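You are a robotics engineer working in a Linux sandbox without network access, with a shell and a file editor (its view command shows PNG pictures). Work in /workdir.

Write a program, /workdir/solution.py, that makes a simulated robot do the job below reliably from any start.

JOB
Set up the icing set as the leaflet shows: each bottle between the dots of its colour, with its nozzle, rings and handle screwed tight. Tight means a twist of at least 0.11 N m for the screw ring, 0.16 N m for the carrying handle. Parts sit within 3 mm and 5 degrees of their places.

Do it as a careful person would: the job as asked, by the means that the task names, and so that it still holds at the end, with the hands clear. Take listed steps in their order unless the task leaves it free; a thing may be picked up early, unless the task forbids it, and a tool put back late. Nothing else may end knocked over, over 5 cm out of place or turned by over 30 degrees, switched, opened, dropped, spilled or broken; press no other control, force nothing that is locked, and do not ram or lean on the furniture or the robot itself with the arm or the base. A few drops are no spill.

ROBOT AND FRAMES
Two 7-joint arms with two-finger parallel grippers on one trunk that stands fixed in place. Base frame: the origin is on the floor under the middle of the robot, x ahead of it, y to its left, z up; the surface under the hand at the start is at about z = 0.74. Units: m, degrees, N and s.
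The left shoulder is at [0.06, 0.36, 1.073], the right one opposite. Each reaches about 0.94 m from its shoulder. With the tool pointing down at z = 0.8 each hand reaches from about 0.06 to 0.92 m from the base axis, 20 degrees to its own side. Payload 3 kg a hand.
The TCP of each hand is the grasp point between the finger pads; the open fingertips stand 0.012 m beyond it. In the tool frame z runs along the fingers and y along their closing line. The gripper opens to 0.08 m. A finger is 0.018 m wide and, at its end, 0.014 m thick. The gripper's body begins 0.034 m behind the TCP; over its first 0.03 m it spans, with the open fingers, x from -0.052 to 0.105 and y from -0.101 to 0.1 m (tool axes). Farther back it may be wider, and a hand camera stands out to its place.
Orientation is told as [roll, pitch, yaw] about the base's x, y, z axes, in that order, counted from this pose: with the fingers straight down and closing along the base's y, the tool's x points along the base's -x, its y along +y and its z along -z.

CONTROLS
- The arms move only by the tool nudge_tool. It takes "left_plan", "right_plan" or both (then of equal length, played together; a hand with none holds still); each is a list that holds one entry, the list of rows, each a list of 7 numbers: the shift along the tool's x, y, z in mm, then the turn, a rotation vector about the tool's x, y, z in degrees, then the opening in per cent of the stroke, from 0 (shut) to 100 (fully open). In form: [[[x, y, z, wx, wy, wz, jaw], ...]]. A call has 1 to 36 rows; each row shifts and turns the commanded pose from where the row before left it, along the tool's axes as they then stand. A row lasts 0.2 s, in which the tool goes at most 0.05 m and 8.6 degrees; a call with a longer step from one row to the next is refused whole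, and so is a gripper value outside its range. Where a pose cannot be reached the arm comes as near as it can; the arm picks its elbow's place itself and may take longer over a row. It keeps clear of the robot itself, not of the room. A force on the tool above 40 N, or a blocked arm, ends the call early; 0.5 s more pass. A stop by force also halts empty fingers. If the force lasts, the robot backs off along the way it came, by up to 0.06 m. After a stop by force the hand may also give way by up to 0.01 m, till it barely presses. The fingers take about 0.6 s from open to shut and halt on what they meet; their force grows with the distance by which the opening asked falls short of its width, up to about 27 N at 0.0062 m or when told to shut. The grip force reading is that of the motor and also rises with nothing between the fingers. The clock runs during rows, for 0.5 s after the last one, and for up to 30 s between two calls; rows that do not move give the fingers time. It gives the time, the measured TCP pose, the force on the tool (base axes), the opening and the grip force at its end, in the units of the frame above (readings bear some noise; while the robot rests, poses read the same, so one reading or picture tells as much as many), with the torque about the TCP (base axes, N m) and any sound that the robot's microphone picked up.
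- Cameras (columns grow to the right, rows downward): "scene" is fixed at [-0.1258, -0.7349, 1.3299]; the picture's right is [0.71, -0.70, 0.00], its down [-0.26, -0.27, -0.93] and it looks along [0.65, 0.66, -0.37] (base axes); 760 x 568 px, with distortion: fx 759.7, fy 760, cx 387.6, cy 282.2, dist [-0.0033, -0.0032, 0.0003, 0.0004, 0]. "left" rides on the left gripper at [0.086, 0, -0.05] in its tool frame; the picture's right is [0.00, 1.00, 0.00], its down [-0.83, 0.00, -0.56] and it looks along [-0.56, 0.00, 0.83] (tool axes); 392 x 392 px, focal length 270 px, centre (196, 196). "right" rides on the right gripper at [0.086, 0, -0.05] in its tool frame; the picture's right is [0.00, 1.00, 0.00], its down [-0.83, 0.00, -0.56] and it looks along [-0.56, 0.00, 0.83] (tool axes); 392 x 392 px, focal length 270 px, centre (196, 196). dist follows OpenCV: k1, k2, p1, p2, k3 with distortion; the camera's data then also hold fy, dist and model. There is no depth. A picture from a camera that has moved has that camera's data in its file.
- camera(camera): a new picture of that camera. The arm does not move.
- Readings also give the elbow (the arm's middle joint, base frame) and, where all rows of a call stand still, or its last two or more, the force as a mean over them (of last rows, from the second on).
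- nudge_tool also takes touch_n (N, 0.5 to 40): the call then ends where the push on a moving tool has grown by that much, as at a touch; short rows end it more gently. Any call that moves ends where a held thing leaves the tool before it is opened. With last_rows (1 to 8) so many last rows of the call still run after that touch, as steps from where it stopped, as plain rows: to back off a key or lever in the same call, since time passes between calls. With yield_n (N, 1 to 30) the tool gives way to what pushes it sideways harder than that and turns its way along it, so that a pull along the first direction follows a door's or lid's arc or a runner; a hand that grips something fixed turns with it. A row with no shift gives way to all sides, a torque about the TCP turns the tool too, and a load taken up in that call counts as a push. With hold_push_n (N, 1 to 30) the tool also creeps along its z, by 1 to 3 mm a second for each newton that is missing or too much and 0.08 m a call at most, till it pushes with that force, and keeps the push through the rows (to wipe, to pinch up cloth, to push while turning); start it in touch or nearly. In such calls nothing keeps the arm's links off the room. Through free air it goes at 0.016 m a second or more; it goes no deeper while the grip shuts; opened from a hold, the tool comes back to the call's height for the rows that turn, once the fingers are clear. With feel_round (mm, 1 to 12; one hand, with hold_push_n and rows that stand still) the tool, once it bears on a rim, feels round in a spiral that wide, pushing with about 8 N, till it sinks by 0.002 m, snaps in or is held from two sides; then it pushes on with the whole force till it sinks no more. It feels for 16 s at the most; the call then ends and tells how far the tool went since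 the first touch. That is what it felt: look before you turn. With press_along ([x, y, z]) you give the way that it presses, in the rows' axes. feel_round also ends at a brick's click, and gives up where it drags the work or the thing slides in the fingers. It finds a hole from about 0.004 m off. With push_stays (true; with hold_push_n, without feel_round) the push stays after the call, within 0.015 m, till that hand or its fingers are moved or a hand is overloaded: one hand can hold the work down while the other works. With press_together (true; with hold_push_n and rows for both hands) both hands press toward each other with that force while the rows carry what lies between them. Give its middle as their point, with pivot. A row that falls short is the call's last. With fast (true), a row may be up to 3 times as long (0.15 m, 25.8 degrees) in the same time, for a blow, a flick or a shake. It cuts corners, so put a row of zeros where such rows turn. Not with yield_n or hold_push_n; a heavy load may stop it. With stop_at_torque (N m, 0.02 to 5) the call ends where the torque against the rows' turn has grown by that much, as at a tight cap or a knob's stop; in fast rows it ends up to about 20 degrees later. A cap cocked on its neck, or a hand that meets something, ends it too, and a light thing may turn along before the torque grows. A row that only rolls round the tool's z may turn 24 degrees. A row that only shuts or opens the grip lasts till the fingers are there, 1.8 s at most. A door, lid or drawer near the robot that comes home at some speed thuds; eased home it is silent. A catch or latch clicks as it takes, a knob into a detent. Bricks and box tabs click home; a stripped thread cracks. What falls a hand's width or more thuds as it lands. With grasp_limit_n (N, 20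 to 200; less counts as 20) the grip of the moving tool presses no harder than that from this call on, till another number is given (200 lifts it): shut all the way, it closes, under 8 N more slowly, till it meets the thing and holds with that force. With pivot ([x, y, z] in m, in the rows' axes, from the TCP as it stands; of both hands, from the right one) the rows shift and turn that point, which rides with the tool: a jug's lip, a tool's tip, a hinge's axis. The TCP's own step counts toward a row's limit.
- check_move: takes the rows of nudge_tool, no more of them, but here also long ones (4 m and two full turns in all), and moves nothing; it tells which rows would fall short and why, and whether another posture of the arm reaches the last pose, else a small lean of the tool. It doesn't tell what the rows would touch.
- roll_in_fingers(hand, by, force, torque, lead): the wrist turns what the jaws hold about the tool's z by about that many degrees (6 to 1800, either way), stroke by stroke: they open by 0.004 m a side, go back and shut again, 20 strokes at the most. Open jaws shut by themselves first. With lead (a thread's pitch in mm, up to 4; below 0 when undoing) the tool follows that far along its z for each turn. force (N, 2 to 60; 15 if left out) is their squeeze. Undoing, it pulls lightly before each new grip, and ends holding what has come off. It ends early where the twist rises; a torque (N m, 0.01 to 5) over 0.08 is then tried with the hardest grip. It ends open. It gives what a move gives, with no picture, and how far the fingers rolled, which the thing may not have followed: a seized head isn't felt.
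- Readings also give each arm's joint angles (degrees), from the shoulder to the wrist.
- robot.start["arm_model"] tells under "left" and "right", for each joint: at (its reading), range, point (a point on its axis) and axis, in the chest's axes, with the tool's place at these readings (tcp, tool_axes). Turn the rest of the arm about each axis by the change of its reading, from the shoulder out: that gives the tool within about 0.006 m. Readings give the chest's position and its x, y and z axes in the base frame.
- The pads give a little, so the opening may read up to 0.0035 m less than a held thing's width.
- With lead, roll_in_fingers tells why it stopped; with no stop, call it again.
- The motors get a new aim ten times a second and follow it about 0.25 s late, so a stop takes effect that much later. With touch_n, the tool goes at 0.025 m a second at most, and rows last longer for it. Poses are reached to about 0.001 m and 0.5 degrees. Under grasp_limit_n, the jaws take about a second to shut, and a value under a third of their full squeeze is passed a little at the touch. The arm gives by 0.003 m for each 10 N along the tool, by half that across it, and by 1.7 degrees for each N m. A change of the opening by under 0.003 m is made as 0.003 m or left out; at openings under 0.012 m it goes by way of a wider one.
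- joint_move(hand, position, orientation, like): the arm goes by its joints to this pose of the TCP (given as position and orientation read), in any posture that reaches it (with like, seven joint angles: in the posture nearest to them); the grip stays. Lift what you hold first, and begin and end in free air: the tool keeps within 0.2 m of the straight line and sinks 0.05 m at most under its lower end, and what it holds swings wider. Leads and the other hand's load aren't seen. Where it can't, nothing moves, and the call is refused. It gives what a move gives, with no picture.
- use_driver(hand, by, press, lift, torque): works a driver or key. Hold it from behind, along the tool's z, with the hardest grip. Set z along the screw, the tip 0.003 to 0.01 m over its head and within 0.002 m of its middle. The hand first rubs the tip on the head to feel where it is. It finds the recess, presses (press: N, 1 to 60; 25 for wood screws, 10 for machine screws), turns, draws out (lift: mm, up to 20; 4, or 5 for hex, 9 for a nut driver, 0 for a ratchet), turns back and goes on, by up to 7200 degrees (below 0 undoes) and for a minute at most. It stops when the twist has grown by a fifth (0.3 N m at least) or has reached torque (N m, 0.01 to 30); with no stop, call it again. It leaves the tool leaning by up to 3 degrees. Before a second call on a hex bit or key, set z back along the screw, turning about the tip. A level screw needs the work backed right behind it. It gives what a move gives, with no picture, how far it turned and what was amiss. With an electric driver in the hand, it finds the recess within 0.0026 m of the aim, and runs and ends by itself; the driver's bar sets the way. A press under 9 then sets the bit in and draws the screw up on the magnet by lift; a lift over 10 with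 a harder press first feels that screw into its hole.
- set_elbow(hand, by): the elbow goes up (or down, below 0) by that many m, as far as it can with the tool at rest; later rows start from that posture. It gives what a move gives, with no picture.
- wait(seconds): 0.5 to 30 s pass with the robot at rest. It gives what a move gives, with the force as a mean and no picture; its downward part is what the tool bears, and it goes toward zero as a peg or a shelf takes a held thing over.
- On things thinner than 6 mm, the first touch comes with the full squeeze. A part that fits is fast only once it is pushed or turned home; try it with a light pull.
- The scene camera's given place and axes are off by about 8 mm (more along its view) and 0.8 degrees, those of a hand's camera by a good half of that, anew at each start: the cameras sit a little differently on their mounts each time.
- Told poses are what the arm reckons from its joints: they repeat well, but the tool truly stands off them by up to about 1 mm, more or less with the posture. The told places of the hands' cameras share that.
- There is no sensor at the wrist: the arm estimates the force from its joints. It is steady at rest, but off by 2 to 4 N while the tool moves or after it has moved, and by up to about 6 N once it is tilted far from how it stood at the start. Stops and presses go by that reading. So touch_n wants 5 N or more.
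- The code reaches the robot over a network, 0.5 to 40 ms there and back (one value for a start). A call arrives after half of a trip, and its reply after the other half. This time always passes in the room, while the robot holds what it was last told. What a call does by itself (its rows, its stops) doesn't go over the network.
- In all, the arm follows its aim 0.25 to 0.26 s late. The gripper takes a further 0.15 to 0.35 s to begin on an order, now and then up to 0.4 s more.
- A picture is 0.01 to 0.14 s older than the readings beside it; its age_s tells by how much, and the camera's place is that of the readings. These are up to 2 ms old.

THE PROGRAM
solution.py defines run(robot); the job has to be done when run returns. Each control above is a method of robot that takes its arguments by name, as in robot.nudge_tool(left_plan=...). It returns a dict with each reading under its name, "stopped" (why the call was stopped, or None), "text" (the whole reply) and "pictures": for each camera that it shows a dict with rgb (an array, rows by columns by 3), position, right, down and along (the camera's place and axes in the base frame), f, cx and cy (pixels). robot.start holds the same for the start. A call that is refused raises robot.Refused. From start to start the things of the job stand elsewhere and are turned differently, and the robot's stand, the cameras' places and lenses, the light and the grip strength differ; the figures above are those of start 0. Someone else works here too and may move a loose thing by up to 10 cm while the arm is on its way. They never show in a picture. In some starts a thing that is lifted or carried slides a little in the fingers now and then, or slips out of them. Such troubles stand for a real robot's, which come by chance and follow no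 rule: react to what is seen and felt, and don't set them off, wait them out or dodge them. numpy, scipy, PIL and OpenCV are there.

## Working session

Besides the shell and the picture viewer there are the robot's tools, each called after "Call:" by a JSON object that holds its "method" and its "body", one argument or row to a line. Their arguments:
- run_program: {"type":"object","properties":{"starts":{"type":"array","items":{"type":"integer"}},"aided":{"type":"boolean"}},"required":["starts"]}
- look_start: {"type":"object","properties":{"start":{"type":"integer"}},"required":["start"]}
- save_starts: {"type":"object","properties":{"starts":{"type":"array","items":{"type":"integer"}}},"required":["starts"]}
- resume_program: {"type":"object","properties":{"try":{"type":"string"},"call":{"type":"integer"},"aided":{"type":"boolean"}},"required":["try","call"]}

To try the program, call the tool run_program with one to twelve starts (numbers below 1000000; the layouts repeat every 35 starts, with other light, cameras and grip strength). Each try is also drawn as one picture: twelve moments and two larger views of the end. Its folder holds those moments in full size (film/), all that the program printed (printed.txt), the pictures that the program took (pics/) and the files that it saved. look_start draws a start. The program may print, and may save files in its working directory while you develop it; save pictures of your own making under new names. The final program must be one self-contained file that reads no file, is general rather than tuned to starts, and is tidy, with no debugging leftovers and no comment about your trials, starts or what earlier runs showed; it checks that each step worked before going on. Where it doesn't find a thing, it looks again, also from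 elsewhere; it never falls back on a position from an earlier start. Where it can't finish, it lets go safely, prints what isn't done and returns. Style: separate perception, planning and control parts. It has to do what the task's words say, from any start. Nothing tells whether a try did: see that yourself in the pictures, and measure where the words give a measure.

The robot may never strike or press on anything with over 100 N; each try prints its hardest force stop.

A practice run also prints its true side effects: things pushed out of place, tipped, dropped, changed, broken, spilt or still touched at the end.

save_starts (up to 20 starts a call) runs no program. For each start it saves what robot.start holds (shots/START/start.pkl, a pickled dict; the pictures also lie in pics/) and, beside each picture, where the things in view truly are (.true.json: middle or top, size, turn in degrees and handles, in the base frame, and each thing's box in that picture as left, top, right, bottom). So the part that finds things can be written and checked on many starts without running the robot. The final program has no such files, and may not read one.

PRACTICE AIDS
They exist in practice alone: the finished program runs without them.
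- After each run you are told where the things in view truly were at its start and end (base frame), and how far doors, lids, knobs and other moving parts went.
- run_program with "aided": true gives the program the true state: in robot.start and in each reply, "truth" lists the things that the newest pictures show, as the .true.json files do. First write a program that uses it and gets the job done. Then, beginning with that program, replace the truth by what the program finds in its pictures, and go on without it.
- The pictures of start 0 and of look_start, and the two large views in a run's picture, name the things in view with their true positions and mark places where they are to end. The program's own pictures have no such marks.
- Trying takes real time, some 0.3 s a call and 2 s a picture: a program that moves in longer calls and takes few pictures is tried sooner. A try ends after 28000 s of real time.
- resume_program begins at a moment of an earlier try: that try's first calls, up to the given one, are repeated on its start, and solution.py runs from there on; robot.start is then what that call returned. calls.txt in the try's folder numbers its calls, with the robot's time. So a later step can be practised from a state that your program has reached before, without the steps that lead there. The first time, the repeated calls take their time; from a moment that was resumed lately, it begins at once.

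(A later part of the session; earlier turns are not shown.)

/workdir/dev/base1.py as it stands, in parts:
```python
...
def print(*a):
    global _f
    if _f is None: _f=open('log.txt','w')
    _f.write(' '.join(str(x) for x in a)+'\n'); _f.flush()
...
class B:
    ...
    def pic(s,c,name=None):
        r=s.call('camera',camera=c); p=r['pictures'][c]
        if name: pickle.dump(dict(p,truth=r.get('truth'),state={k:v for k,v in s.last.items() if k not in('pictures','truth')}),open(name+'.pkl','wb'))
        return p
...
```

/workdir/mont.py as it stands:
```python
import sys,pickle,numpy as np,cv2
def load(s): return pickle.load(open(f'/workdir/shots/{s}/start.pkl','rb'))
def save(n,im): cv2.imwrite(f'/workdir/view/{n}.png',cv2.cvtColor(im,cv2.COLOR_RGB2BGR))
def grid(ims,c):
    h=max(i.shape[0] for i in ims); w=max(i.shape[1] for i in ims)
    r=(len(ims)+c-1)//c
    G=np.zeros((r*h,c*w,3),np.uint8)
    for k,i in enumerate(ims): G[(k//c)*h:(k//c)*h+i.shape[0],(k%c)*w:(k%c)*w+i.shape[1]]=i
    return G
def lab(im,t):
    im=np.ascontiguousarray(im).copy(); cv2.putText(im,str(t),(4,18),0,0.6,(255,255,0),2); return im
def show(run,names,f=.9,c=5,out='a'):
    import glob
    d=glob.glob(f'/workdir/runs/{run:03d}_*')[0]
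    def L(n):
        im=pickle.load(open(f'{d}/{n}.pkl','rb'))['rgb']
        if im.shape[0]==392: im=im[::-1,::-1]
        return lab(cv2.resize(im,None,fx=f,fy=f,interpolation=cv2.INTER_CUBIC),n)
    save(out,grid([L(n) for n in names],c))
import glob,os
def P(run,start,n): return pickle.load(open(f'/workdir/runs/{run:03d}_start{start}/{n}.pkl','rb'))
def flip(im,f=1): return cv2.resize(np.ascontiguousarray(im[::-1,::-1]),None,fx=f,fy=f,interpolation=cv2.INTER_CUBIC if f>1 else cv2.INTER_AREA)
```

View /workdir/view/a.png

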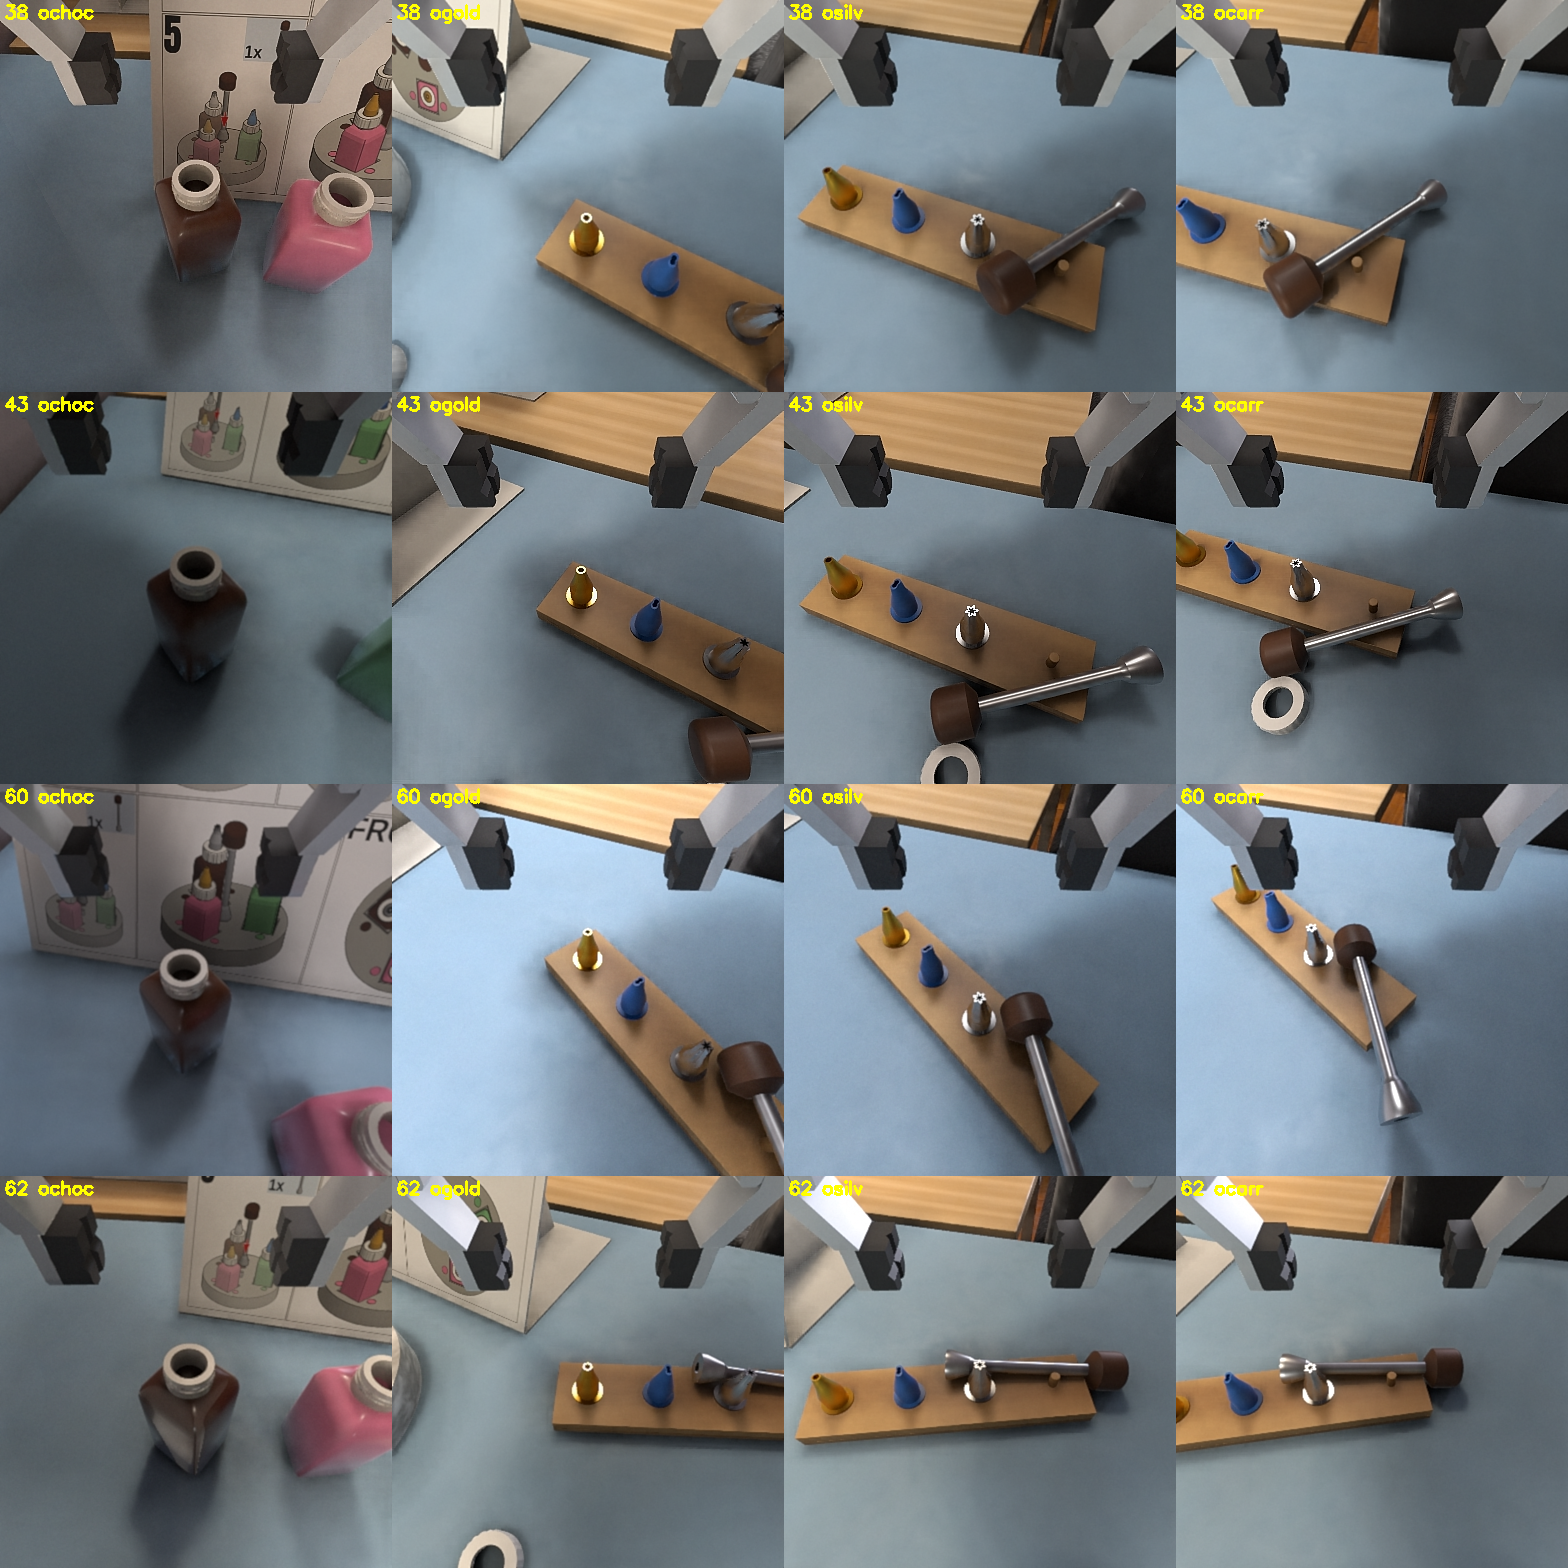

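View /workdir/view/b.png

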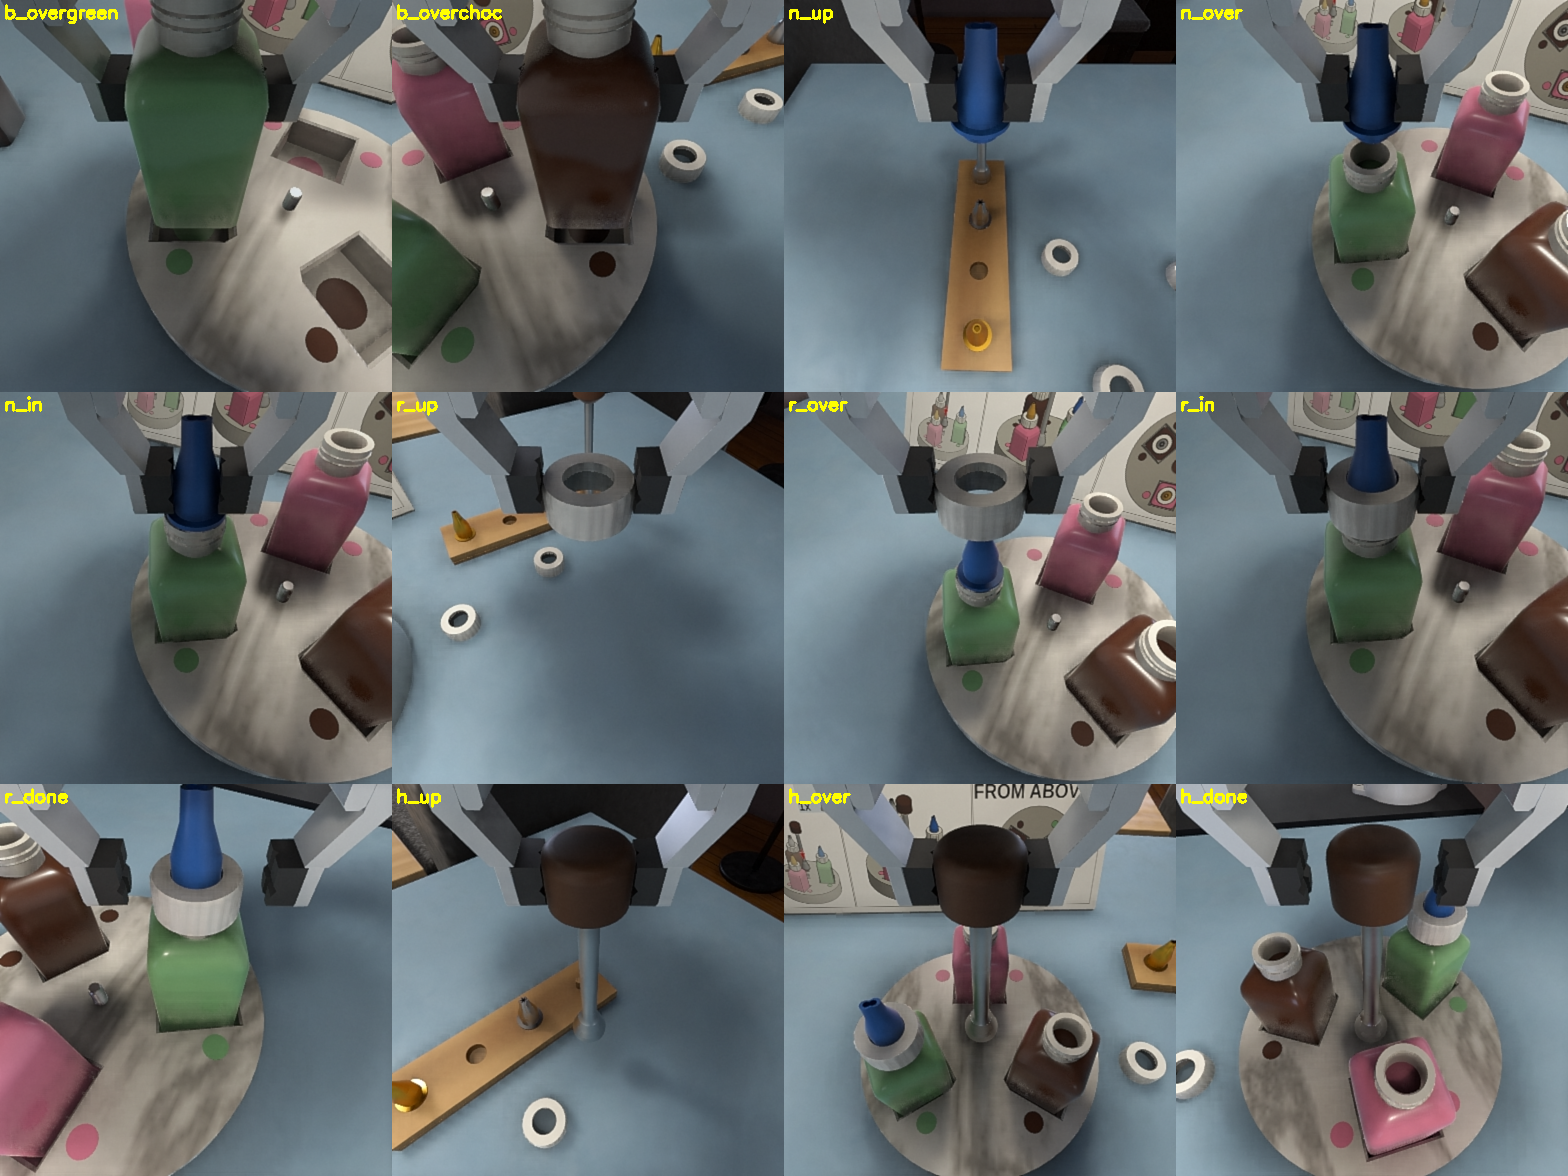

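```bash
mkdir -p /workdir/src && cd /workdir && cat > src/p0_head.py <<'E'
import cv2
import numpy as np
from scipy import ndimage
from scipy.optimize import least_squares
from scipy.spatial.transform import Rotation

TABLE = 0.740
UP = np.array([0.0, 0.0, 1.0])
COLOURS = ("pink", "green", "chocolate")
CADDY_RADIUS, CADDY_HEIGHT = 0.0937, 0.035
DOT_RADIUS, DOT_CIRCLE, DOT_SPREAD = 0.007, 0.0709, 29.0


def vec(*values):
    return np.array(values, float)


def unit(v):
    return v / max(np.linalg.norm(v), 1e-12)


def turn(axis, degrees):
    return Rotation.from_rotvec(unit(np.asarray(axis, float)) * np.radians(degrees)).as_matrix()


def heading(degrees):
    return vec(np.cos(np.radians(degrees)), np.sin(np.radians(degrees)), 0)


def bearing(v):
    return np.degrees(np.arctan2(v[1], v[0]))


def circle(radius, z, n=32):
    t = np.arange(n) * 2 * np.pi / n
    return np.c_[radius * np.cos(t), radius * np.sin(t), np.full(n, z)]


class Pose:
    """A rigid placement: origin p and axes R (columns)."""

    def __init__(self, p, R=np.eye(3)):
        self.p, self.R = np.array(p, float), np.array(R, float)

    def __matmul__(self, other):
        if isinstance(other, Pose):
            return Pose(self.p + self.R @ other.p, self.R @ other.R)
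        return np.asarray(other) @ self.R.T + self.p

    def inverse(self):
        return Pose(-self.R.T @ self.p, self.R.T)

    def shifted(self, d):
        return Pose(self.p + d, self.R)

    @property
    def axis(self):
        return self.R[:, 2]


def small_pose(x):
    return Pose(x[:3], Rotation.from_rotvec(x[3:6]).as_matrix())
E
cat > dev/t_cal.py <<'E'
import sys; sys.path.insert(0,'/workdir')
from mont import *
exec(open('/workdir/src/p0_head.py').read())
def sample(image, uv):
    uv=np.asarray(uv,np.float32); flat=uv.reshape(-1,uv.shape[-2],2)
    out=cv2.remap(image,flat[...,0],flat[...,1],cv2.INTER_LINEAR,borderMode=cv2.BORDER_REPLICATE)
    return out.reshape(uv.shape[:-1]+image.shape[2:])
class View:
    def __init__(s,pic,mount):
        s.rgb=pic['rgb'].astype(np.float32); s.f=pic['f']; s.c=vec(pic['cx'],pic['cy'])-.5
        u,_,v=np.linalg.svd(np.array([pic['right'],pic['down'],pic['along']]).T)
        s.told=Pose(pic['position'],u@v); s.pose=s.told@small_pose(mount)
        lg=np.log(cv2.GaussianBlur(s.rgb,(0,0),.8)+6)
        s.lab=np.dstack([lg.mean(2),lg[...,0]-lg[...,1],(lg[...,0]+lg[...,1])/2-lg[...,2]])
        s.lab-=np.median(s.lab[:260].reshape(-1,3),0)
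    def project(s,X,pose=None):
        pose=pose or s.pose
        q=(X-pose.p)@pose.R
        return q[...,:2]/np.maximum(q[...,2:],1e-3)*s.f+s.c
    def back(s,uv,z):
        uv=np.asarray(uv,float)
        d=np.concatenate([(uv-s.c)/s.f,np.ones(uv.shape[:-1]+(1,))],-1)@s.pose.R.T
        return s.pose.p+d*((z-s.pose.p[2])/d[...,2:])
    def inside(s,uv,m=2): return (uv>m).all(-1)&(uv<391-m).all(-1)&~((uv[...,1]>265)&(np.abs(uv[...,0]-196)>60))
def dots(x,y,yaw,z=TABLE+CADDY_HEIGHT,r=DOT_CIRCLE,sp=DOT_SPREAD):
    return np.array([vec(x,y,z)+r*heading(yaw+120*k+sg*sp) for k in range(3) for sg in(-1,1)])
def dot_contrast(v,X):
    inner=sample(v.lab,v.project(X[...,None,:]+circle(.003,0,6))).mean(-2)
    outer=np.median(sample(v.lab,v.project(X[...,None,:]+circle(.011,0,12))),-2)
    return inner-outer
def find_caddy(v):
    xs,ys=np.meshgrid(np.arange(.3,.95,.003),np.arange(-.5,.7,.003),indexing='ij')
    X=np.dstack([xs,ys,np.full_like(xs,TABLE+CADDY_HEIGHT)]); uv=v.project(X); ok=v.inside(uv).astype(np.float32)
    lab=sample(v.lab,uv); warm=np.clip((lab[...,1]+lab[...,2])/.3,0,1)*(lab[...,0]>-.3)
    r=np.hypot(*np.mgrid[-40:41,-40:41])*.003
    def mean(k):
        k=k.astype(np.float32); n=cv2.filter2D(ok,-1,k,borderType=cv2.BORDER_CONSTANT)
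        return cv2.filter2D((warm*ok).astype(np.float32),-1,k,borderType=cv2.BORDER_CONSTANT)/np.maximum(n,1),n/k.sum()
    a,na=mean((r<CADDY_RADIUS)&(r>CADDY_RADIUS-.015)); b,nb=mean((r>CADDY_RADIUS)&(r<CADDY_RADIUS+.015))
    sc=(a-b)*(nb>.6); i=np.unravel_index(sc.argmax(),sc.shape)
    return X[i],sc[i]
def lock_dots(v,c,yaws,reach):
    g=np.arange(-reach,reach+1e-6,.002); D=np.array([[a,b,0] for a in g for b in g]); best=(-9,)
    for yaw in yaws:
        X=dots(c[0],c[1],yaw)+D[:,None]; d=dot_contrast(v,X)
        s=np.concatenate([d[:,:2,1]/.3,-d[:,2:4,1]/.2,-d[:,4:,0]/.7],1); s=(np.clip(s,-1,1.5)*v.inside(v.project(X))).mean(1)
        k=s.argmax()
        if s[k]>best[0]: best=(s[k],X[k],yaw)
    return best
def centre_dot(v,X):
    rs=np.arange(.003,.0101,.0002); ring=circle(1,0,32)
    for _ in range(3):
        S=sample(v.rgb,v.project(X+ring[:,None]*rs[None,:,None])); cin=S[:,:3].mean((0,1)); cout=S[:,-4:].mean(1)
        d=cin-cout; w=((S-cout[:,None])*d[:,None]).sum(-1)/((d**2).sum(-1)[:,None]+1)
        r=np.clip(w,-.1,1.1).sum(1)*.0002+.0029; A=np.c_[np.ones(32),ring[:,:2]]; wt=np.ones(32)
        for _ in range(6):
            x=np.linalg.lstsq(A*wt[:,None],r*wt,rcond=None)[0]; wt=1/np.sqrt(1+((A@x-r)/.0003)**2)
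        X=X+[x[1],x[2],0]
    return X,x[0],np.median(np.abs(A@x-r))
if __name__=='__main__':
  CAL={}
  for st in [35,38,43,47,49,55,60,61,62,69]:
    names=['sl1','cl0','cl1','cl2','cl3','cr0','cr1','cr2','cr3']
    V=[View(P(11,st,n),np.zeros(6)) for n in names]
    c,sc=find_caddy(V[0]); s,X,yaw=lock_dots(V[0],c,np.arange(0,360,3),.006); c=X.mean(0)
    T=[t for t in P(11,st,'sl1')['truth'] if 'caddy' in t['name']][0]
    obs=[];S=[];RR=[]
    for v in V:
        s,X,_=lock_dots(v,c,yaw+np.arange(-4,5,2),.026); S.append(s)
        o=[]
        for k in range(6):
            Y,r,e=centre_dot(v,X[k])
            if v.inside(v.project(Y),8) and abs(r-DOT_RADIUS)<.001 and e<.0004: o.append((k,v.project(Y))); RR.append(r)
        obs.append(o)
    def res(x,free):
        D=dots(x[12],x[13],np.degrees(x[14]),x[15],*( (x[16],np.degrees(x[17])) if free else ()))
        return np.concatenate([(v.project(D[[k for k,_ in o]],v.told@small_pose(x[:6] if n[1]=='l' else x[6:12]))-np.array([u for _,u in o])).ravel() for v,o,n in zip(V,obs,names) if o])
    for free in(1,0):
        r=least_squares(res,np.r_[np.zeros(12),c[:2],np.radians(yaw),.775,DOT_CIRCLE,np.radians(29)],loss='soft_l1',f_scale=.5,x_scale=1e-3,args=(free,)); x=r.x
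        print(st,'rms %.2f'%np.sqrt((r.fun**2).mean()),np.round(x[:3]*1e3,1),np.round(np.degrees(x[3:6]),2),np.round(x[6:9]*1e3,1),np.round(np.degrees(x[9:12]),2),np.round(x[[12,13,15,16]]*1e3,1),np.round(np.degrees(x[[14,17]]),1))
    print('   ',T['centre'],T['yaw'],'sc %.2f'%sc,np.round(S,2),[len(o) for o in obs],np.mean(RR).round(5))
    CAL[st]=x
  pickle.dump(CAL,open('/workdir/dev/cal11.pkl','wb'))
E
time python dev/t_cal.py
```

```text
35 rms 0.13 [4.1 3.6 4. ] [ 0.24  0.07 -0.15] [-4.6 -6.8  3.9] [-0.06 -0.36  0.29] [557.7 251.4 776.   72. ] [172.2  29. ]
35 rms 0.18 [2.8 3.7 8.2] [ 0.32  0.36 -0.22] [-4.7 -7.   8.8] [-0.07 -0.32  0.17] [557.7 251.3 775.5  70.9] [172.3  29. ]
    [0.558, 0.251, 0.764] -98.0 sc 0.70 [1.2  1.26 1.27 1.48 1.49 0.95 0.92 1.02 0.99] [6, 6, 6, 6, 6, 5, 4, 6, 6] 0.00709
38 rms 0.16 [0.2 0.2 0.7] [0.36 0.13 0.26] [-0.2  3.9  7.1] [ 0.36 -0.19 -0.1 ] [619.6 167.4 776.9  71.8] [272.5  29. ]
38 rms 0.18 [0.  0.2 3.9] [0.34 0.17 0.24] [-0.3  3.9 10.6] [ 0.36 -0.19 -0.13] [619.6 167.4 777.   70.9] [272.5  29. ]
    [0.62, 0.167, 0.764] 2.0 sc 0.75 [1.28 1.29 1.33 1.5  1.5  0.99 1.08 1.14 1.07] [6, 6, 6, 6, 6, 6, 6, 6, 6] 0.00701
43 rms 0.21 [ 0.9 -4.8 13.5] [-0.6  -0.22  0.57] [-3.   3.8  0.8] [ 0.21 -0.7   0.47] [583.8 108.9 776.3  71.9] [271.9  29. ]
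43 rms 0.23 [ 1.5 -4.4 17.2] [-0.54 -0.38  0.73] [-2.6  3.8  4.3] [ 0.22 -0.78  0.62] [583.8 108.9 776.4  70.9] [271.7  29. ]
    [0.583, 0.109, 0.764] 3.0 sc 0.53 [0.94 0.74 0.77 0.91 0.94 1.3  1.41 1.46 1.47] [6, 3, 2, 3, 4, 6, 6, 6, 6] 0.00703
47 rms 0.26 [-1.3  5.3 -2.6] [ 0.28 -0.66 -0.4 ] [0.3 4.5 1.4] [-0.1  -0.34  0.35] [501.6 269.4 775.3  72. ] [181.3  29. ]
47 rms 0.30 [-2.5  5.7  2.2] [ 0.5  -0.39 -0.38] [0.3 3.4 6.6] [-0.16 -0.34  0.32] [501.6 269.3 774.3  70.9] [181.3  29. ]
    [0.501, 0.269, 0.764] -89.0 sc 0.82 [1.4  1.34 1.35 1.47 1.5  1.26 1.4  1.44 1.29] [6, 6, 6, 6, 6, 6, 6, 6, 6] 0.00666
49 rms 0.21 [ 1.3 -0.2 -3.3] [ 0.42 -0.33  0.62] [ 3.3 -1.3 -1.7] [-0.19  0.08  0.62] [516.2 117.8 776.2  71.7] [271.4  29. ]
49 rms 0.23 [1.8 0.3 0. ] [ 0.58 -0.45  0.68] [ 3.4 -1.4  1.6] [-0.17  0.04  0.7 ] [516.2 117.8 775.7  70.9] [271.3  29. ]
    [0.516, 0.118, 0.764] 2.0 sc 0.86 [1.22 1.3  1.37 1.5  1.5  1.26 1.39 1.44 1.43] [6, 6, 6, 6, 6, 6, 6, 6, 6] 0.00691
55 rms 0.16 [ 7.8  0.9 -2.9] [ 0.01 -0.58  0.32] [-6.4 -0.5 -3.1] [-0.    0.03 -0.48] [703.9  79.9 775.3  72.1] [172.1  29. ]
55 rms 0.20 [8.3 0.8 0.6] [-0.14 -0.74  0.39] [-6.1  0.3  0.9] [ 0.03 -0.01 -0.38] [703.9  79.9 776.3  70.9] [172.  29.]
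    [0.703, 0.08, 0.764] -98.0 sc 0.82 [1.05 1.32 1.35 1.5  1.5  1.3  1.39 1.49 1.31] [5, 6, 6, 6, 6, 6, 6, 6, 6] 0.00684
60 rms 0.20 [-4.1  0.3  0.6] [-0.23 -0.52  0.09] [ 0.7 -0.1  1.8] [ 0.45 -0.31 -0.08] [627.1 204.8 774.5  72.2] [352.9  29. ]
60 rms 0.23 [-4.8  0.2  4.8] [-0.3  -0.36 -0.02] [0.4 0.1 6.6] [ 0.44 -0.26 -0.21] [627.1 204.8 774.8  70.9] [353.  29.]
    [0.627, 0.204, 0.764] 83.0 sc 0.70 [1.12 1.27 1.32 1.5  1.5  0.92 1.08 1.17 0.96] [6, 6, 6, 6, 6, 6, 6, 6, 6] 0.00672
61 rms 0.61 [-2.6 -2.5  6.6] [-0.06 -0.29 -0.35] [  3.2   1.  -12. ] [0.23 0.16 0.55] [725.  191.8 775.4  72.2] [182.3  29. ]
61 rms 0.62 [-2.9 -3.2 10.4] [-0.32 -0.2  -0.46] [ 3.   1.7 -7.3] [0.23 0.19 0.45] [725.  191.8 776.3  70.9] [182.5  29. ]
    [0.725, 0.193, 0.764] -88.0 sc 0.64 [0.95 1.08 1.11 1.29 1.31 1.16 1.25 1.34 1.18] [5, 6, 6, 6, 6, 6, 6, 6, 6] 0.00691
62 rms 0.35 [-2.7  2.9 11.2] [-0.42 -0.32 -0.32] [-0.8  1.2 -3.8] [-0.06  0.26  0.51] [698.6 158.1 776.5  72. ] [189.  29.]
62 rms 0.36 [-2.6  2.4 14.4] [-0.61 -0.32 -0.32] [-0.8  1.8  0.1] [-0.04  0.26  0.5 ] [698.6 158.1 777.2  70.9] [189.  29.]
    [0.699, 0.158, 0.764] -81.0 sc 0.51 [0.97 1.   0.95 1.22 1.3  1.24 1.31 1.41 1.23] [6, 6, 6, 6, 6, 6, 6, 6, 6] 0.00686
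69 rms 0.22 [ 1.1 -2.4  3.7] [ 0.23 -0.45  0.37] [0.9 0.6 7.8] [ 0.36 -0.02  0.36] [520.9 223.2 774.9  72.1] [88.7 29. ]
69 rms 0.26 [-0.  -1.7  7.8] [ 0.4  -0.18  0.26] [ 0.4  0.2 11.9] [0.33 0.08 0.22] [520.9 223.2 774.7  70.9] [88.9 29. ]
    [0.52, 0.224, 0.764] 179.0 sc 0.74 [1.14 1.29 1.24 1.4  1.45 1.01 0.91 1.02 1.1 ] [6, 6, 6, 6, 6, 5, 6, 5, 6] 0.007
real	0m7.828s
user	0m7.761s
sys	0m0.116s
```

```bash
cd /workdir && sed -i 's/0.007, 0.0709, 29.0/0.007, 0.072, 29.0/' src/p0_head.py && sed -i 's/    for free in(1,0):/    for free in(0,):/; s/        return np.concatenate(\[(v.project(D/        return np.concatenate([[(x[15]-.7755)\/.0004]]+[(v.project(D/' dev/t_cal.py && python dev/t_cal.py | grep rms && cat > dev/t_fing.py <<'E'
import sys; sys.path.insert(0,'/workdir'); sys.path.insert(0,'/workdir/dev')
from t_cal import *
CAL=pickle.load(open('/workdir/dev/cal11.pkl','rb'))
R0=np.diag([-1.,1,-1])
ims=[]
for st in [35,43,47,55,61,69]:
  for n,h in(('ochoc','left'),('oscre','right')):
    p=P(11,st,n); v=View(p,CAL[st][:6] if h=='left' else CAL[st][6:12]); S=p['state']
    T=Pose(S[h+'_position'],Rotation.from_euler('xyz',S[h+'_orientation'],degrees=True).as_matrix()@R0); o=S[h+'_opening']/2
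    f=2
    im=cv2.resize((255*(p['rgb']/255.)**.6).astype(np.uint8),None,fx=f,fy=f,interpolation=cv2.INTER_CUBIC)
    for sg in(-1,1):
        for y in(o,o+.014):
            for x in(.009,-.009):
                for z in(.012,0):
                    u=(v.project(T@vec(x,sg*y,z))+.5)*f-.5; cv2.circle(im,tuple(np.round(u).astype(int)),2,(255,0,0) if z else (0,255,0),-1)
    ims.append(lab(im[::-1,::-1][:270],f'{st} {h} {o*2:.4f}'))
save('a',grid(ims,2))
E
python dev/t_fing.py
```

```text
35 rms 0.13 [4.2 3.5 4.4] [ 0.27  0.04 -0.08] [-4.5 -7.1  4.3] [-0.06 -0.36  0.39] [557.7 251.4 775.5  72. ] [172.1  29. ]
38 rms 0.18 [ 0.1 -0.7  1.4] [0.3  0.13 0.29] [-0.1  2.8  7.4] [ 0.33 -0.21 -0.08] [619.5 167.3 775.5  72. ] [272.5  29. ]
43 rms 0.24 [ 0.6 -4.9 13.6] [-0.56 -0.17  0.44] [-3.2  3.2  1.2] [ 0.17 -0.65  0.28] [583.7 108.9 775.6  72. ] [272.1  29. ]
47 rms 0.26 [-1.3  5.4 -2.7] [ 0.29 -0.65 -0.42] [0.3 4.6 1.3] [-0.1  -0.34  0.34] [501.6 269.4 775.5  72. ] [181.3  29. ]
49 rms 0.22 [ 0.8 -0.9 -3.7] [ 0.33 -0.21  0.5 ] [ 3.1 -1.5 -2.1] [-0.16  0.12  0.48] [516.2 117.8 775.5  72. ] [271.5  29. ]
55 rms 0.16 [ 7.8  1.  -2.7] [ 0.01 -0.6   0.33] [-6.4 -0.3 -2.9] [ 0.    0.03 -0.47] [703.9  79.9 775.5  72. ] [172.1  29. ]
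60 rms 0.21 [-4.1  0.8  0.2] [-0.22 -0.51  0.01] [0.6 0.7 1.6] [ 0.48 -0.28 -0.16] [627.1 204.8 775.5  72. ] [353.  29.]
61 rms 0.61 [-2.6 -2.6  7.2] [-0.1  -0.28 -0.36] [  3.1   1.1 -11.4] [0.23 0.17 0.54] [725.  191.8 775.5  72. ] [182.4  29. ]
62 rms 0.35 [-2.8  2.3 12.1] [-0.46 -0.3  -0.29] [-0.8  0.4 -3.1] [-0.09  0.25  0.53] [698.5 158.  775.5  72. ] [188.9  29. ]
69 rms 0.22 [ 1.  -2.1  3.4] [ 0.25 -0.41  0.31] [0.9 1.2 7.5] [ 0.45 -0.01  0.29] [520.9 223.2 775.5  72. ] [88.8 29. ]
```

View /workdir/view/a.png

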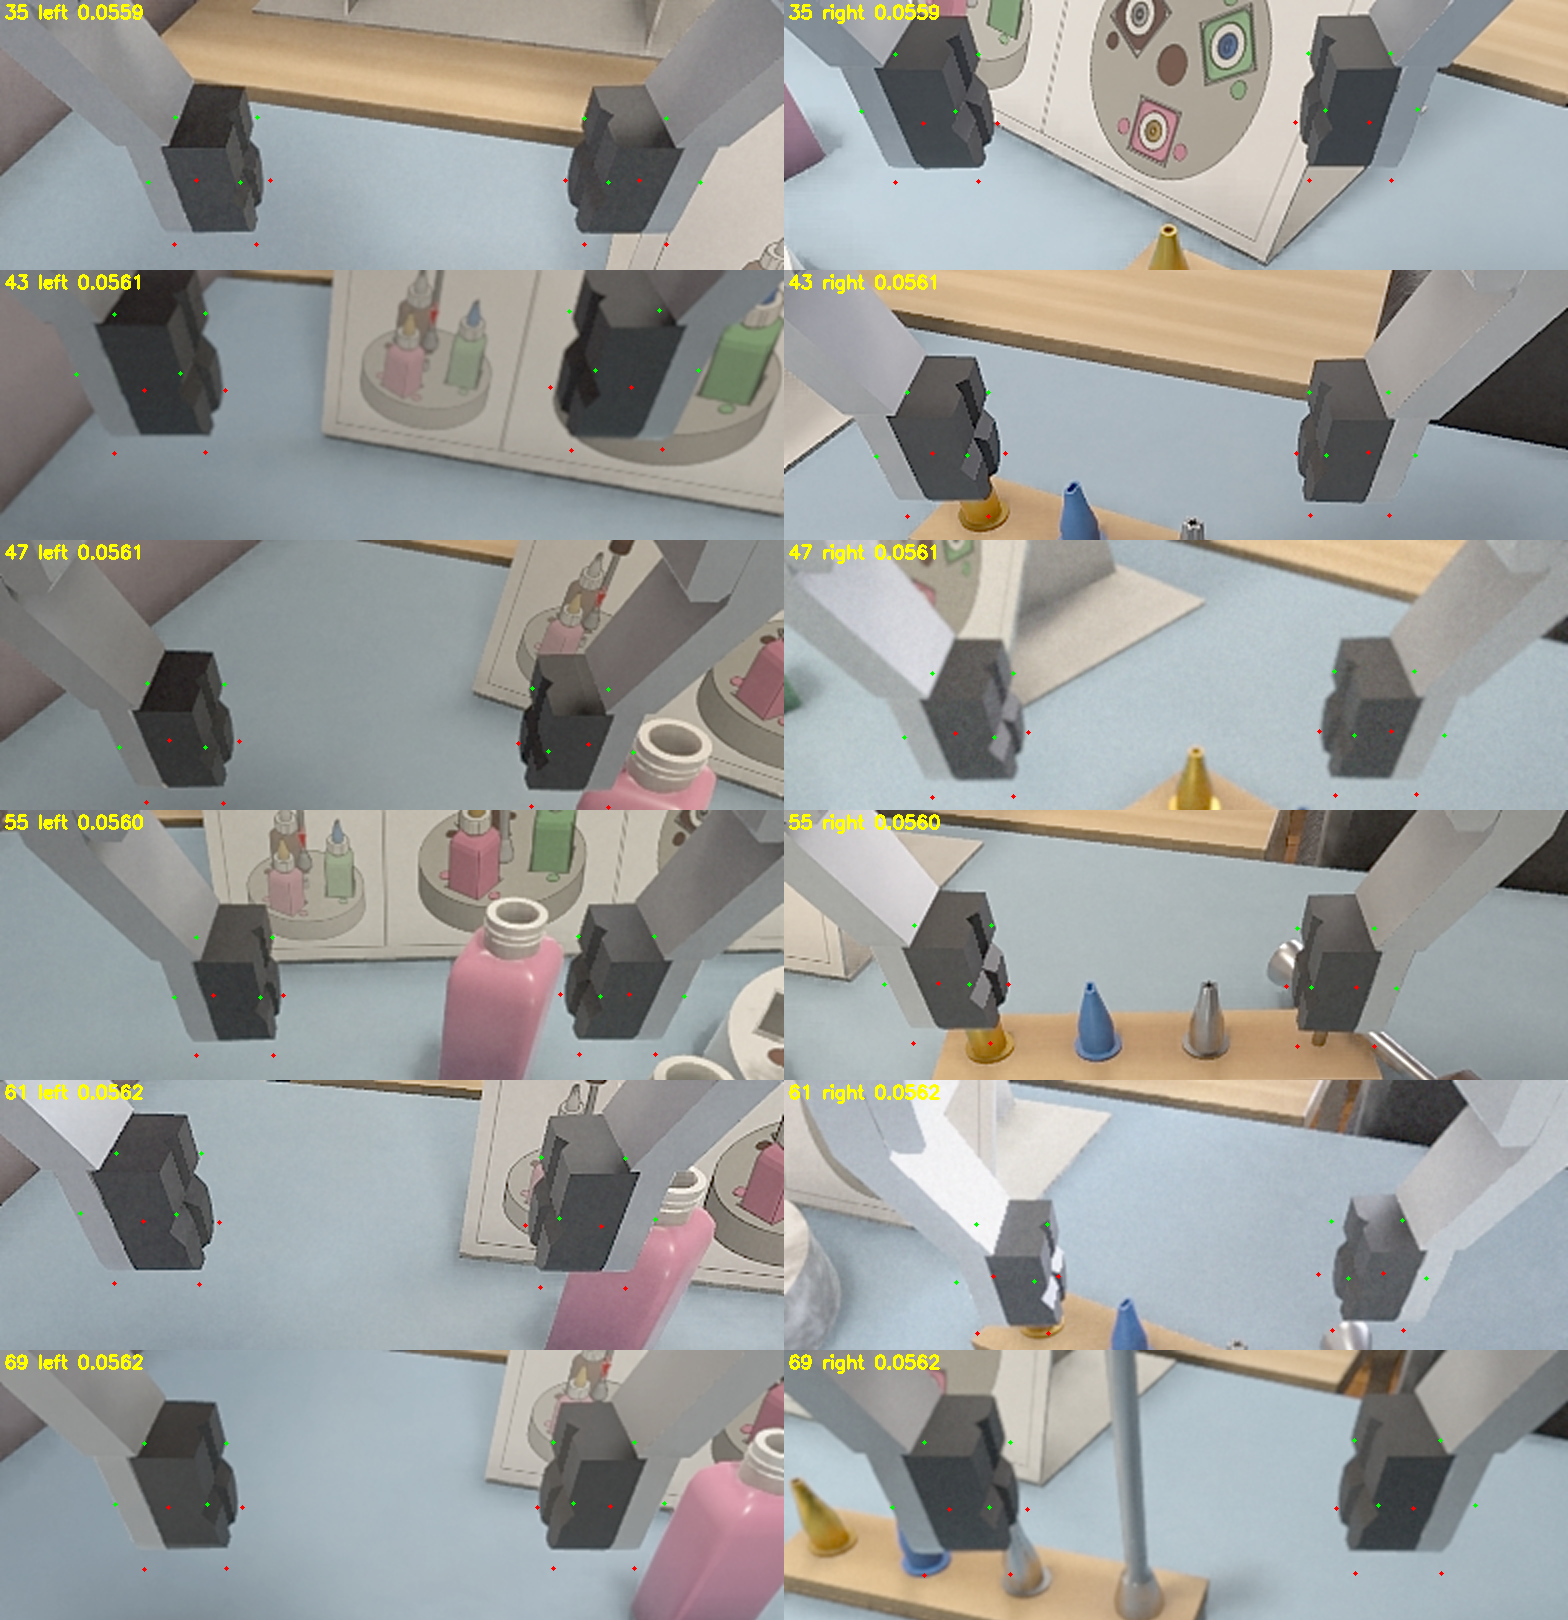

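```bash
cd /workdir && cat > dev/t_cal2.py <<'E'
import sys; sys.path.insert(0,'/workdir'); sys.path.insert(0,'/workdir/dev')
from t_cal import *
OBS={}
for st in [35,38,43,47,49,55,60,61,62,69]:
    names=['sl0','sl1','cl0','cl1','cl2','cl3','sr1','cr0','cr1','cr2','cr3']
    V=[View(P(11,st,n),np.zeros(6)) for n in names]
    c,sc=find_caddy(V[1]); s,X,yaw=lock_dots(V[1],c,np.arange(0,360,3),.006); c=X.mean(0)
    obs=[]
    for v in V:
        s,X,_=lock_dots(v,c,yaw+np.arange(-4,5,2),.026)
        o=[]
        for k in range(6):
            Y,r,e=centre_dot(v,X[k])
            if s>.45 and v.inside(v.project(Y),8) and abs(r-DOT_RADIUS)<.001 and e<.0004: o.append((k,v.project(Y)))
        obs.append(o)
    print(st,'f',V[0].f,V[-1].f,V[0].c,V[-1].c,[len(o) for o in obs])
    for h in'lr':
      for ex in(0,1,2):
        def pr(v,X,m):
            T=v.told@small_pose(m); q=(X-T.p)@T.R; q=q[:,:2]/q[:,2:]
            return q*(1+m[7]*(ex>1)*(q**2).sum(1,keepdims=True))*v.f*(1+m[6]*(ex>0))+v.c
        def res(x):
            D=dots(x[8],x[9],np.degrees(x[10]),x[11])
            return np.concatenate([[(x[11]-.7755)/.0004]]+[(pr(v,D[[k for k,_ in o]],x[:8])-np.array([u for _,u in o])).ravel() for v,o,n in zip(V,obs,names) if o and n[1]==h])
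        r=least_squares(res,np.r_[np.zeros(8),c[:2],np.radians(yaw),.775],loss='soft_l1',f_scale=.5,x_scale=1e-3); x=r.x
        print('  ',h,ex,'rms %.2f'%np.sqrt((r.fun**2).mean()),np.round(x[:3]*1e3,1),np.round(np.degrees(x[3:6]),2),np.round(x[6:8],3),np.round(x[[8,9,11]]*1e3,1),np.round(np.degrees(x[10]),1))
E
python dev/t_cal2.py; python - <<'E'
import sys; sys.path.insert(0,'/workdir')
from mont import *
p=P(11,61,'cr0'); print({k:v for k,v in p.items() if k not in('rgb','truth','state')})
E
```

```text
35 f 269.5 269.5 [195.5 195.5] [195.5 195.5] [6, 6, 6, 6, 6, 6, 2, 6, 6, 6, 6]
   l 0 rms 0.14 [4.3 3.1 4.3] [ 0.16  0.04 -0.29] [0.014 0.016] [557.7 251.4 775.5] 172.3
   l 1 rms 0.13 [4.2 2.9 5.2] [ 0.13  0.05 -0.28] [-0.003  0.021] [557.7 251.4 775.5] 172.3
   l 2 rms 0.13 [4.1 2.9 4.8] [ 0.13  0.07 -0.29] [-0.001 -0.004] [557.7 251.4 775.5] 172.3
   r 0 rms 0.14 [-4.6 -7.2  4.4] [-0.08 -0.35  0.28] [-0.078  0.021] [557.7 251.4 775.5] 172.2
   r 1 rms 0.13 [-4.9 -7.1  2.7] [-0.07 -0.29  0.28] [0.006 0.012] [557.7 251.4 775.5] 172.2
   r 2 rms 0.13 [-4.8 -7.1  2.3] [-0.08 -0.31  0.27] [ 0.007 -0.003] [557.7 251.4 775.5] 172.2
38 f 269.5 269.5 [195.5 195.5] [195.5 195.5] [4, 6, 6, 6, 6, 6, 6, 6, 6, 6, 6]
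   l 0 rms 0.17 [-0.  -0.7  1.4] [0.3  0.16 0.32] [-0.003 -0.032] [619.4 167.4 775.5] 272.5
   l 1 rms 0.17 [ 0.  -0.7  1.1] [0.3  0.15 0.32] [0.001 0.127] [619.4 167.4 775.5] 272.5
   l 2 rms 0.16 [-0.  -0.7  0.8] [0.3  0.16 0.32] [ 0.002 -0.002] [619.4 167.4 775.5] 272.5
   r 0 rms 0.09 [-0.9  2.5  7.5] [ 0.28 -0.15 -0.06] [-0.022 -0.021] [619.9 167.1 775.5] 272.5
   r 1 rms 0.07 [-0.5  2.5  9.3] [ 0.28 -0.22 -0.05] [-0.006  0.011] [619.9 167.1 775.5] 272.5
   r 2 rms 0.07 [-0.5  2.5  9.4] [ 0.28 -0.22 -0.05] [-0.007  0.001] [619.9 167.1 775.5] 272.5
43 f 269.5 269.5 [195.5 195.5] [195.5 195.5] [2, 6, 6, 6, 6, 4, 6, 6, 6, 6, 6]
   l 0 rms 0.14 [-0.6 -4.4 13.3] [-0.39  0.1  -0.15] [ 0.012 -0.024] [583.3 109.1 775.5] 272.8
   l 1 rms 0.14 [-0.5 -4.3 12.8] [-0.38  0.07 -0.15] [ 0.002 -0.012] [583.3 109.1 775.5] 272.7
   l 2 rms 0.14 [-0.5 -4.4 12.9] [-0.38  0.07 -0.15] [0.001 0.002] [583.3 109.1 775.5] 272.7
   r 0 rms 0.14 [-3.9  3.3  1.3] [ 0.19 -0.51 -0.42] [-0.021 -0.041] [584.  108.8 775.5] 272.8
   r 1 rms 0.13 [-4.6  3.3 -1. ] [ 0.17 -0.36 -0.49] [0.009 0.028] [584.  108.8 775.5] 273.0
   r 2 rms 0.13 [-4.6  3.3 -1. ] [ 0.17 -0.36 -0.49] [ 0.01  -0.001] [584.  108.8 775.5] 273.0
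47 f 269.5 269.5 [195.5 195.5] [195.5 195.5] [6, 6, 6, 6, 6, 6, 0, 6, 6, 6, 6]
   l 0 rms 0.12 [-1.5  5.1 -2.6] [ 0.22 -0.6  -0.46] [-0.008  0.004] [501.8 269.4 775.5] 181.4
   l 1 rms 0.12 [-1.5  5.3 -3.4] [ 0.26 -0.6  -0.46] [0.003 0.02 ] [501.8 269.4 775.5] 181.4
   l 2 rms 0.12 [-1.5  5.3 -3.2] [ 0.26 -0.6  -0.46] [0.002 0.001] [501.8 269.4 775.5] 181.4
   r 0 rms 0.19 [1.4 4.6 1. ] [-0.03 -0.43  0.62] [-0.004 -0.005] [500.7 269.3 775.5] 181.0
   r 1 rms 0.19 [1.4 4.6 0. ] [-0.03 -0.44  0.62] [ 0.003 -0.007] [500.7 269.3 775.5] 181.0
   r 2 rms 0.19 [ 1.5  4.6 -0.4] [-0.02 -0.44  0.62] [0.004 0.016] [500.7 269.3 775.5] 181.0
49 f 269.5 269.5 [195.5 195.5] [195.5 195.5] [2, 6, 6, 6, 6, 6, 6, 6, 6, 6, 6]
   l 0 rms 0.24 [-0.9 -0.1 -3.8] [ 0.51  0.15 -0.06] [ 0.002 -0.033] [516.  117.7 775.5] 272.2
   l 1 rms 0.24 [-1.  -0.1 -3.5] [ 0.5   0.16 -0.06] [-0.001  0.014] [516.  117.7 775.5] 272.2
   l 2 rms 0.24 [-1.1 -0.1 -3.7] [ 0.5   0.17 -0.06] [-0.    -0.001] [516.  117.7 775.5] 272.2
   r 0 rms 0.14 [ 3.  -1.7 -2. ] [-0.2   0.14  0.25] [-0.042 -0.003] [516.3 117.9 775.5] 271.8
   r 1 rms 0.13 [ 2.2 -1.7 -4.2] [-0.2   0.3   0.18] [ 0.009 -0.011] [516.3 117.9 775.5] 271.9
   r 2 rms 0.13 [ 2.2 -1.8 -4.6] [-0.22  0.29  0.16] [ 0.01  -0.003] [516.3 117.9 775.5] 271.9
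55 f 269.5 269.5 [195.5 195.5] [195.5 195.5] [0, 5, 6, 6, 6, 6, 5, 6, 6, 6, 6]
   l 0 rms 0.09 [ 7.9  0.9 -2.7] [-0.02 -0.61  0.36] [-0.046 -0.041] [704.1  79.9 775.5] 172.0
   l 1 rms 0.09 [ 7.9  1.  -2.2] [ 0.   -0.6   0.36] [-0.002  0.024] [704.1  79.9 775.5] 172.0
   l 2 rms 0.09 [ 7.9  1.  -2.1] [ 0.   -0.6   0.35] [-0.003  0.004] [704.1  79.9 775.5] 172.0
   r 0 rms 0.11 [-6.  -0.4 -3.1] [ 0.02  0.05 -0.57] [-0.24   0.006] [703.4  80.2 775.5] 172.2
   r 1 rms 0.10 [-6.  -0.4 -2.7] [ 0.03  0.04 -0.56] [-0.001  0.074] [703.4  80.2 775.5] 172.2
   r 2 rms 0.10 [-6.  -0.4 -2.6] [ 0.03  0.05 -0.56] [-0.002  0.003] [703.4  80.2 775.5] 172.2
60 f 269.5 269.5 [195.5 195.5] [195.5 195.5] [5, 6, 6, 6, 6, 6, 4, 6, 6, 6, 6]
   l 0 rms 0.15 [-4.1  0.6  0.3] [-0.28 -0.49 -0.04] [-0.011 -0.049] [627.3 204.9 775.5] 353.0
   l 1 rms 0.15 [-4.1  0.6 -0.1] [-0.28 -0.49 -0.04] [ 0.001 -0.161] [627.3 204.9 775.5] 353.0
   l 2 rms 0.14 [-4.   0.6  0.3] [-0.28 -0.51 -0.04] [-0.     0.004] [627.3 204.9 775.5] 353.0
   r 0 rms 0.10 [1.1 0.6 1.2] [ 0.52 -0.31 -0.02] [ 0.1   -0.002] [626.5 204.7 775.5] 352.8
   r 1 rms 0.10 [1.  0.6 1. ] [ 0.52 -0.31 -0.02] [0.001 0.122] [626.4 204.7 775.5] 352.8
   r 2 rms 0.10 [1.1 0.6 0.6] [ 0.52 -0.32 -0.02] [ 0.002 -0.003] [626.5 204.7 775.5] 352.8
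61 f 269.5 269.5 [195.5 195.5] [195.5 195.5] [2, 5, 6, 6, 6, 6, 3, 6, 6, 6, 6]
   l 0 rms 0.39 [-2.5 -2.1  6.9] [ 0.02 -0.36 -0.14] [-0.032 -0.004] [724.9 191.3 775.5] 182.1
   l 1 rms 0.36 [-2.9 -1.5 10.2] [ 0.16 -0.29 -0.16] [-0.013 -0.015] [724.9 191.3 775.5] 182.1
   l 2 rms 0.36 [-2.9 -1.5 10.3] [ 0.17 -0.29 -0.17] [-0.014  0.001] [724.9 191.3 775.5] 182.1
   r 0 rms 0.19 [ 5.3  2.4 -9.6] [ 0.22 -0.04  0.74] [0.078 0.06 ] [725.8 194.  775.5] 182.0
   r 1 rms 0.17 [  4.7   2.4 -12.7] [0.2  0.07 0.72] [0.01 0.18] [725.8 194.  775.5] 182.1
   r 2 rms 0.16 [  4.5   2.3 -11.5] [0.19 0.11 0.72] [0.006 0.007] [725.8 194.  775.5] 182.1
62 f 269.5 269.5 [195.5 195.5] [195.5 195.5] [2, 6, 6, 6, 6, 6, 4, 6, 6, 6, 6]
   l 0 rms 0.14 [-3.1  2.4 12.1] [-0.42 -0.25 -0.25] [-0.034  0.005] [698.3 158.1 775.5] 188.9
   l 1 rms 0.14 [-3.1  2.4 12.1] [-0.42 -0.25 -0.25] [-0.    0.02] [698.3 158.1 775.5] 188.9
   l 2 rms 0.14 [-3.1  2.4 11.9] [-0.43 -0.24 -0.24] [ 0.001 -0.003] [698.3 158.1 775.5] 188.9
   r 0 rms 0.09 [-1.9  0.7 -2.4] [-0.16  0.23  0.61] [-0.004  0.008] [700.1 157.7 775.5] 188.8
   r 1 rms 0.09 [-1.9  0.7 -2.3] [-0.16  0.22  0.61] [-0.     0.009] [700.1 157.7 775.5] 188.8
   r 2 rms 0.09 [-1.9  0.7 -2.1] [-0.16  0.23  0.61] [-0.001  0.002] [700.1 157.7 775.5] 188.8
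69 f 269.5 269.5 [195.5 195.5] [195.5 195.5] [5, 6, 6, 6, 6, 6, 3, 6, 6, 6, 6]
   l 0 rms 0.15 [-0.7 -2.7  3.6] [ 0.11 -0.07 -0.1 ] [0.003 0.002] [520.7 223.1 775.4] 89.3
   l 1 rms 0.15 [-0.7 -2.6  3.3] [ 0.12 -0.07 -0.11] [ 0.001 -0.022] [520.7 223.1 775.4] 89.3
   l 2 rms 0.15 [-0.6 -2.6  3.3] [ 0.12 -0.08 -0.1 ] [0.001 0.001] [520.7 223.1 775.4] 89.3
   r 0 rms 0.17 [0.1 1.1 7.6] [ 0.43  0.13 -0.1 ] [-0.048  0.065] [521.2 223.3 775.5] 89.2
   r 1 rms 0.17 [-0.1  1.2  6.8] [ 0.43  0.18 -0.11] [0.003 0.1  ] [521.2 223.2 775.5] 89.2
   r 2 rms 0.17 [-0.2  1.2  7.2] [ 0.44  0.21 -0.11] [0.001 0.005] [521.2 223.2 775.5] 89.3
{'position': array([0.5371, 0.1931, 0.9975]), 'right': array([ 0.0036,  1.    , -0.0022]), 'down': array([ 0.7653, -0.0013,  0.6437]), 'along': array([ 0.6437, -0.0041, -0.7653]), 'f': 269.5, 'cx': 196.0, 'cy': 196.0, 'age_s': 0.112}
```

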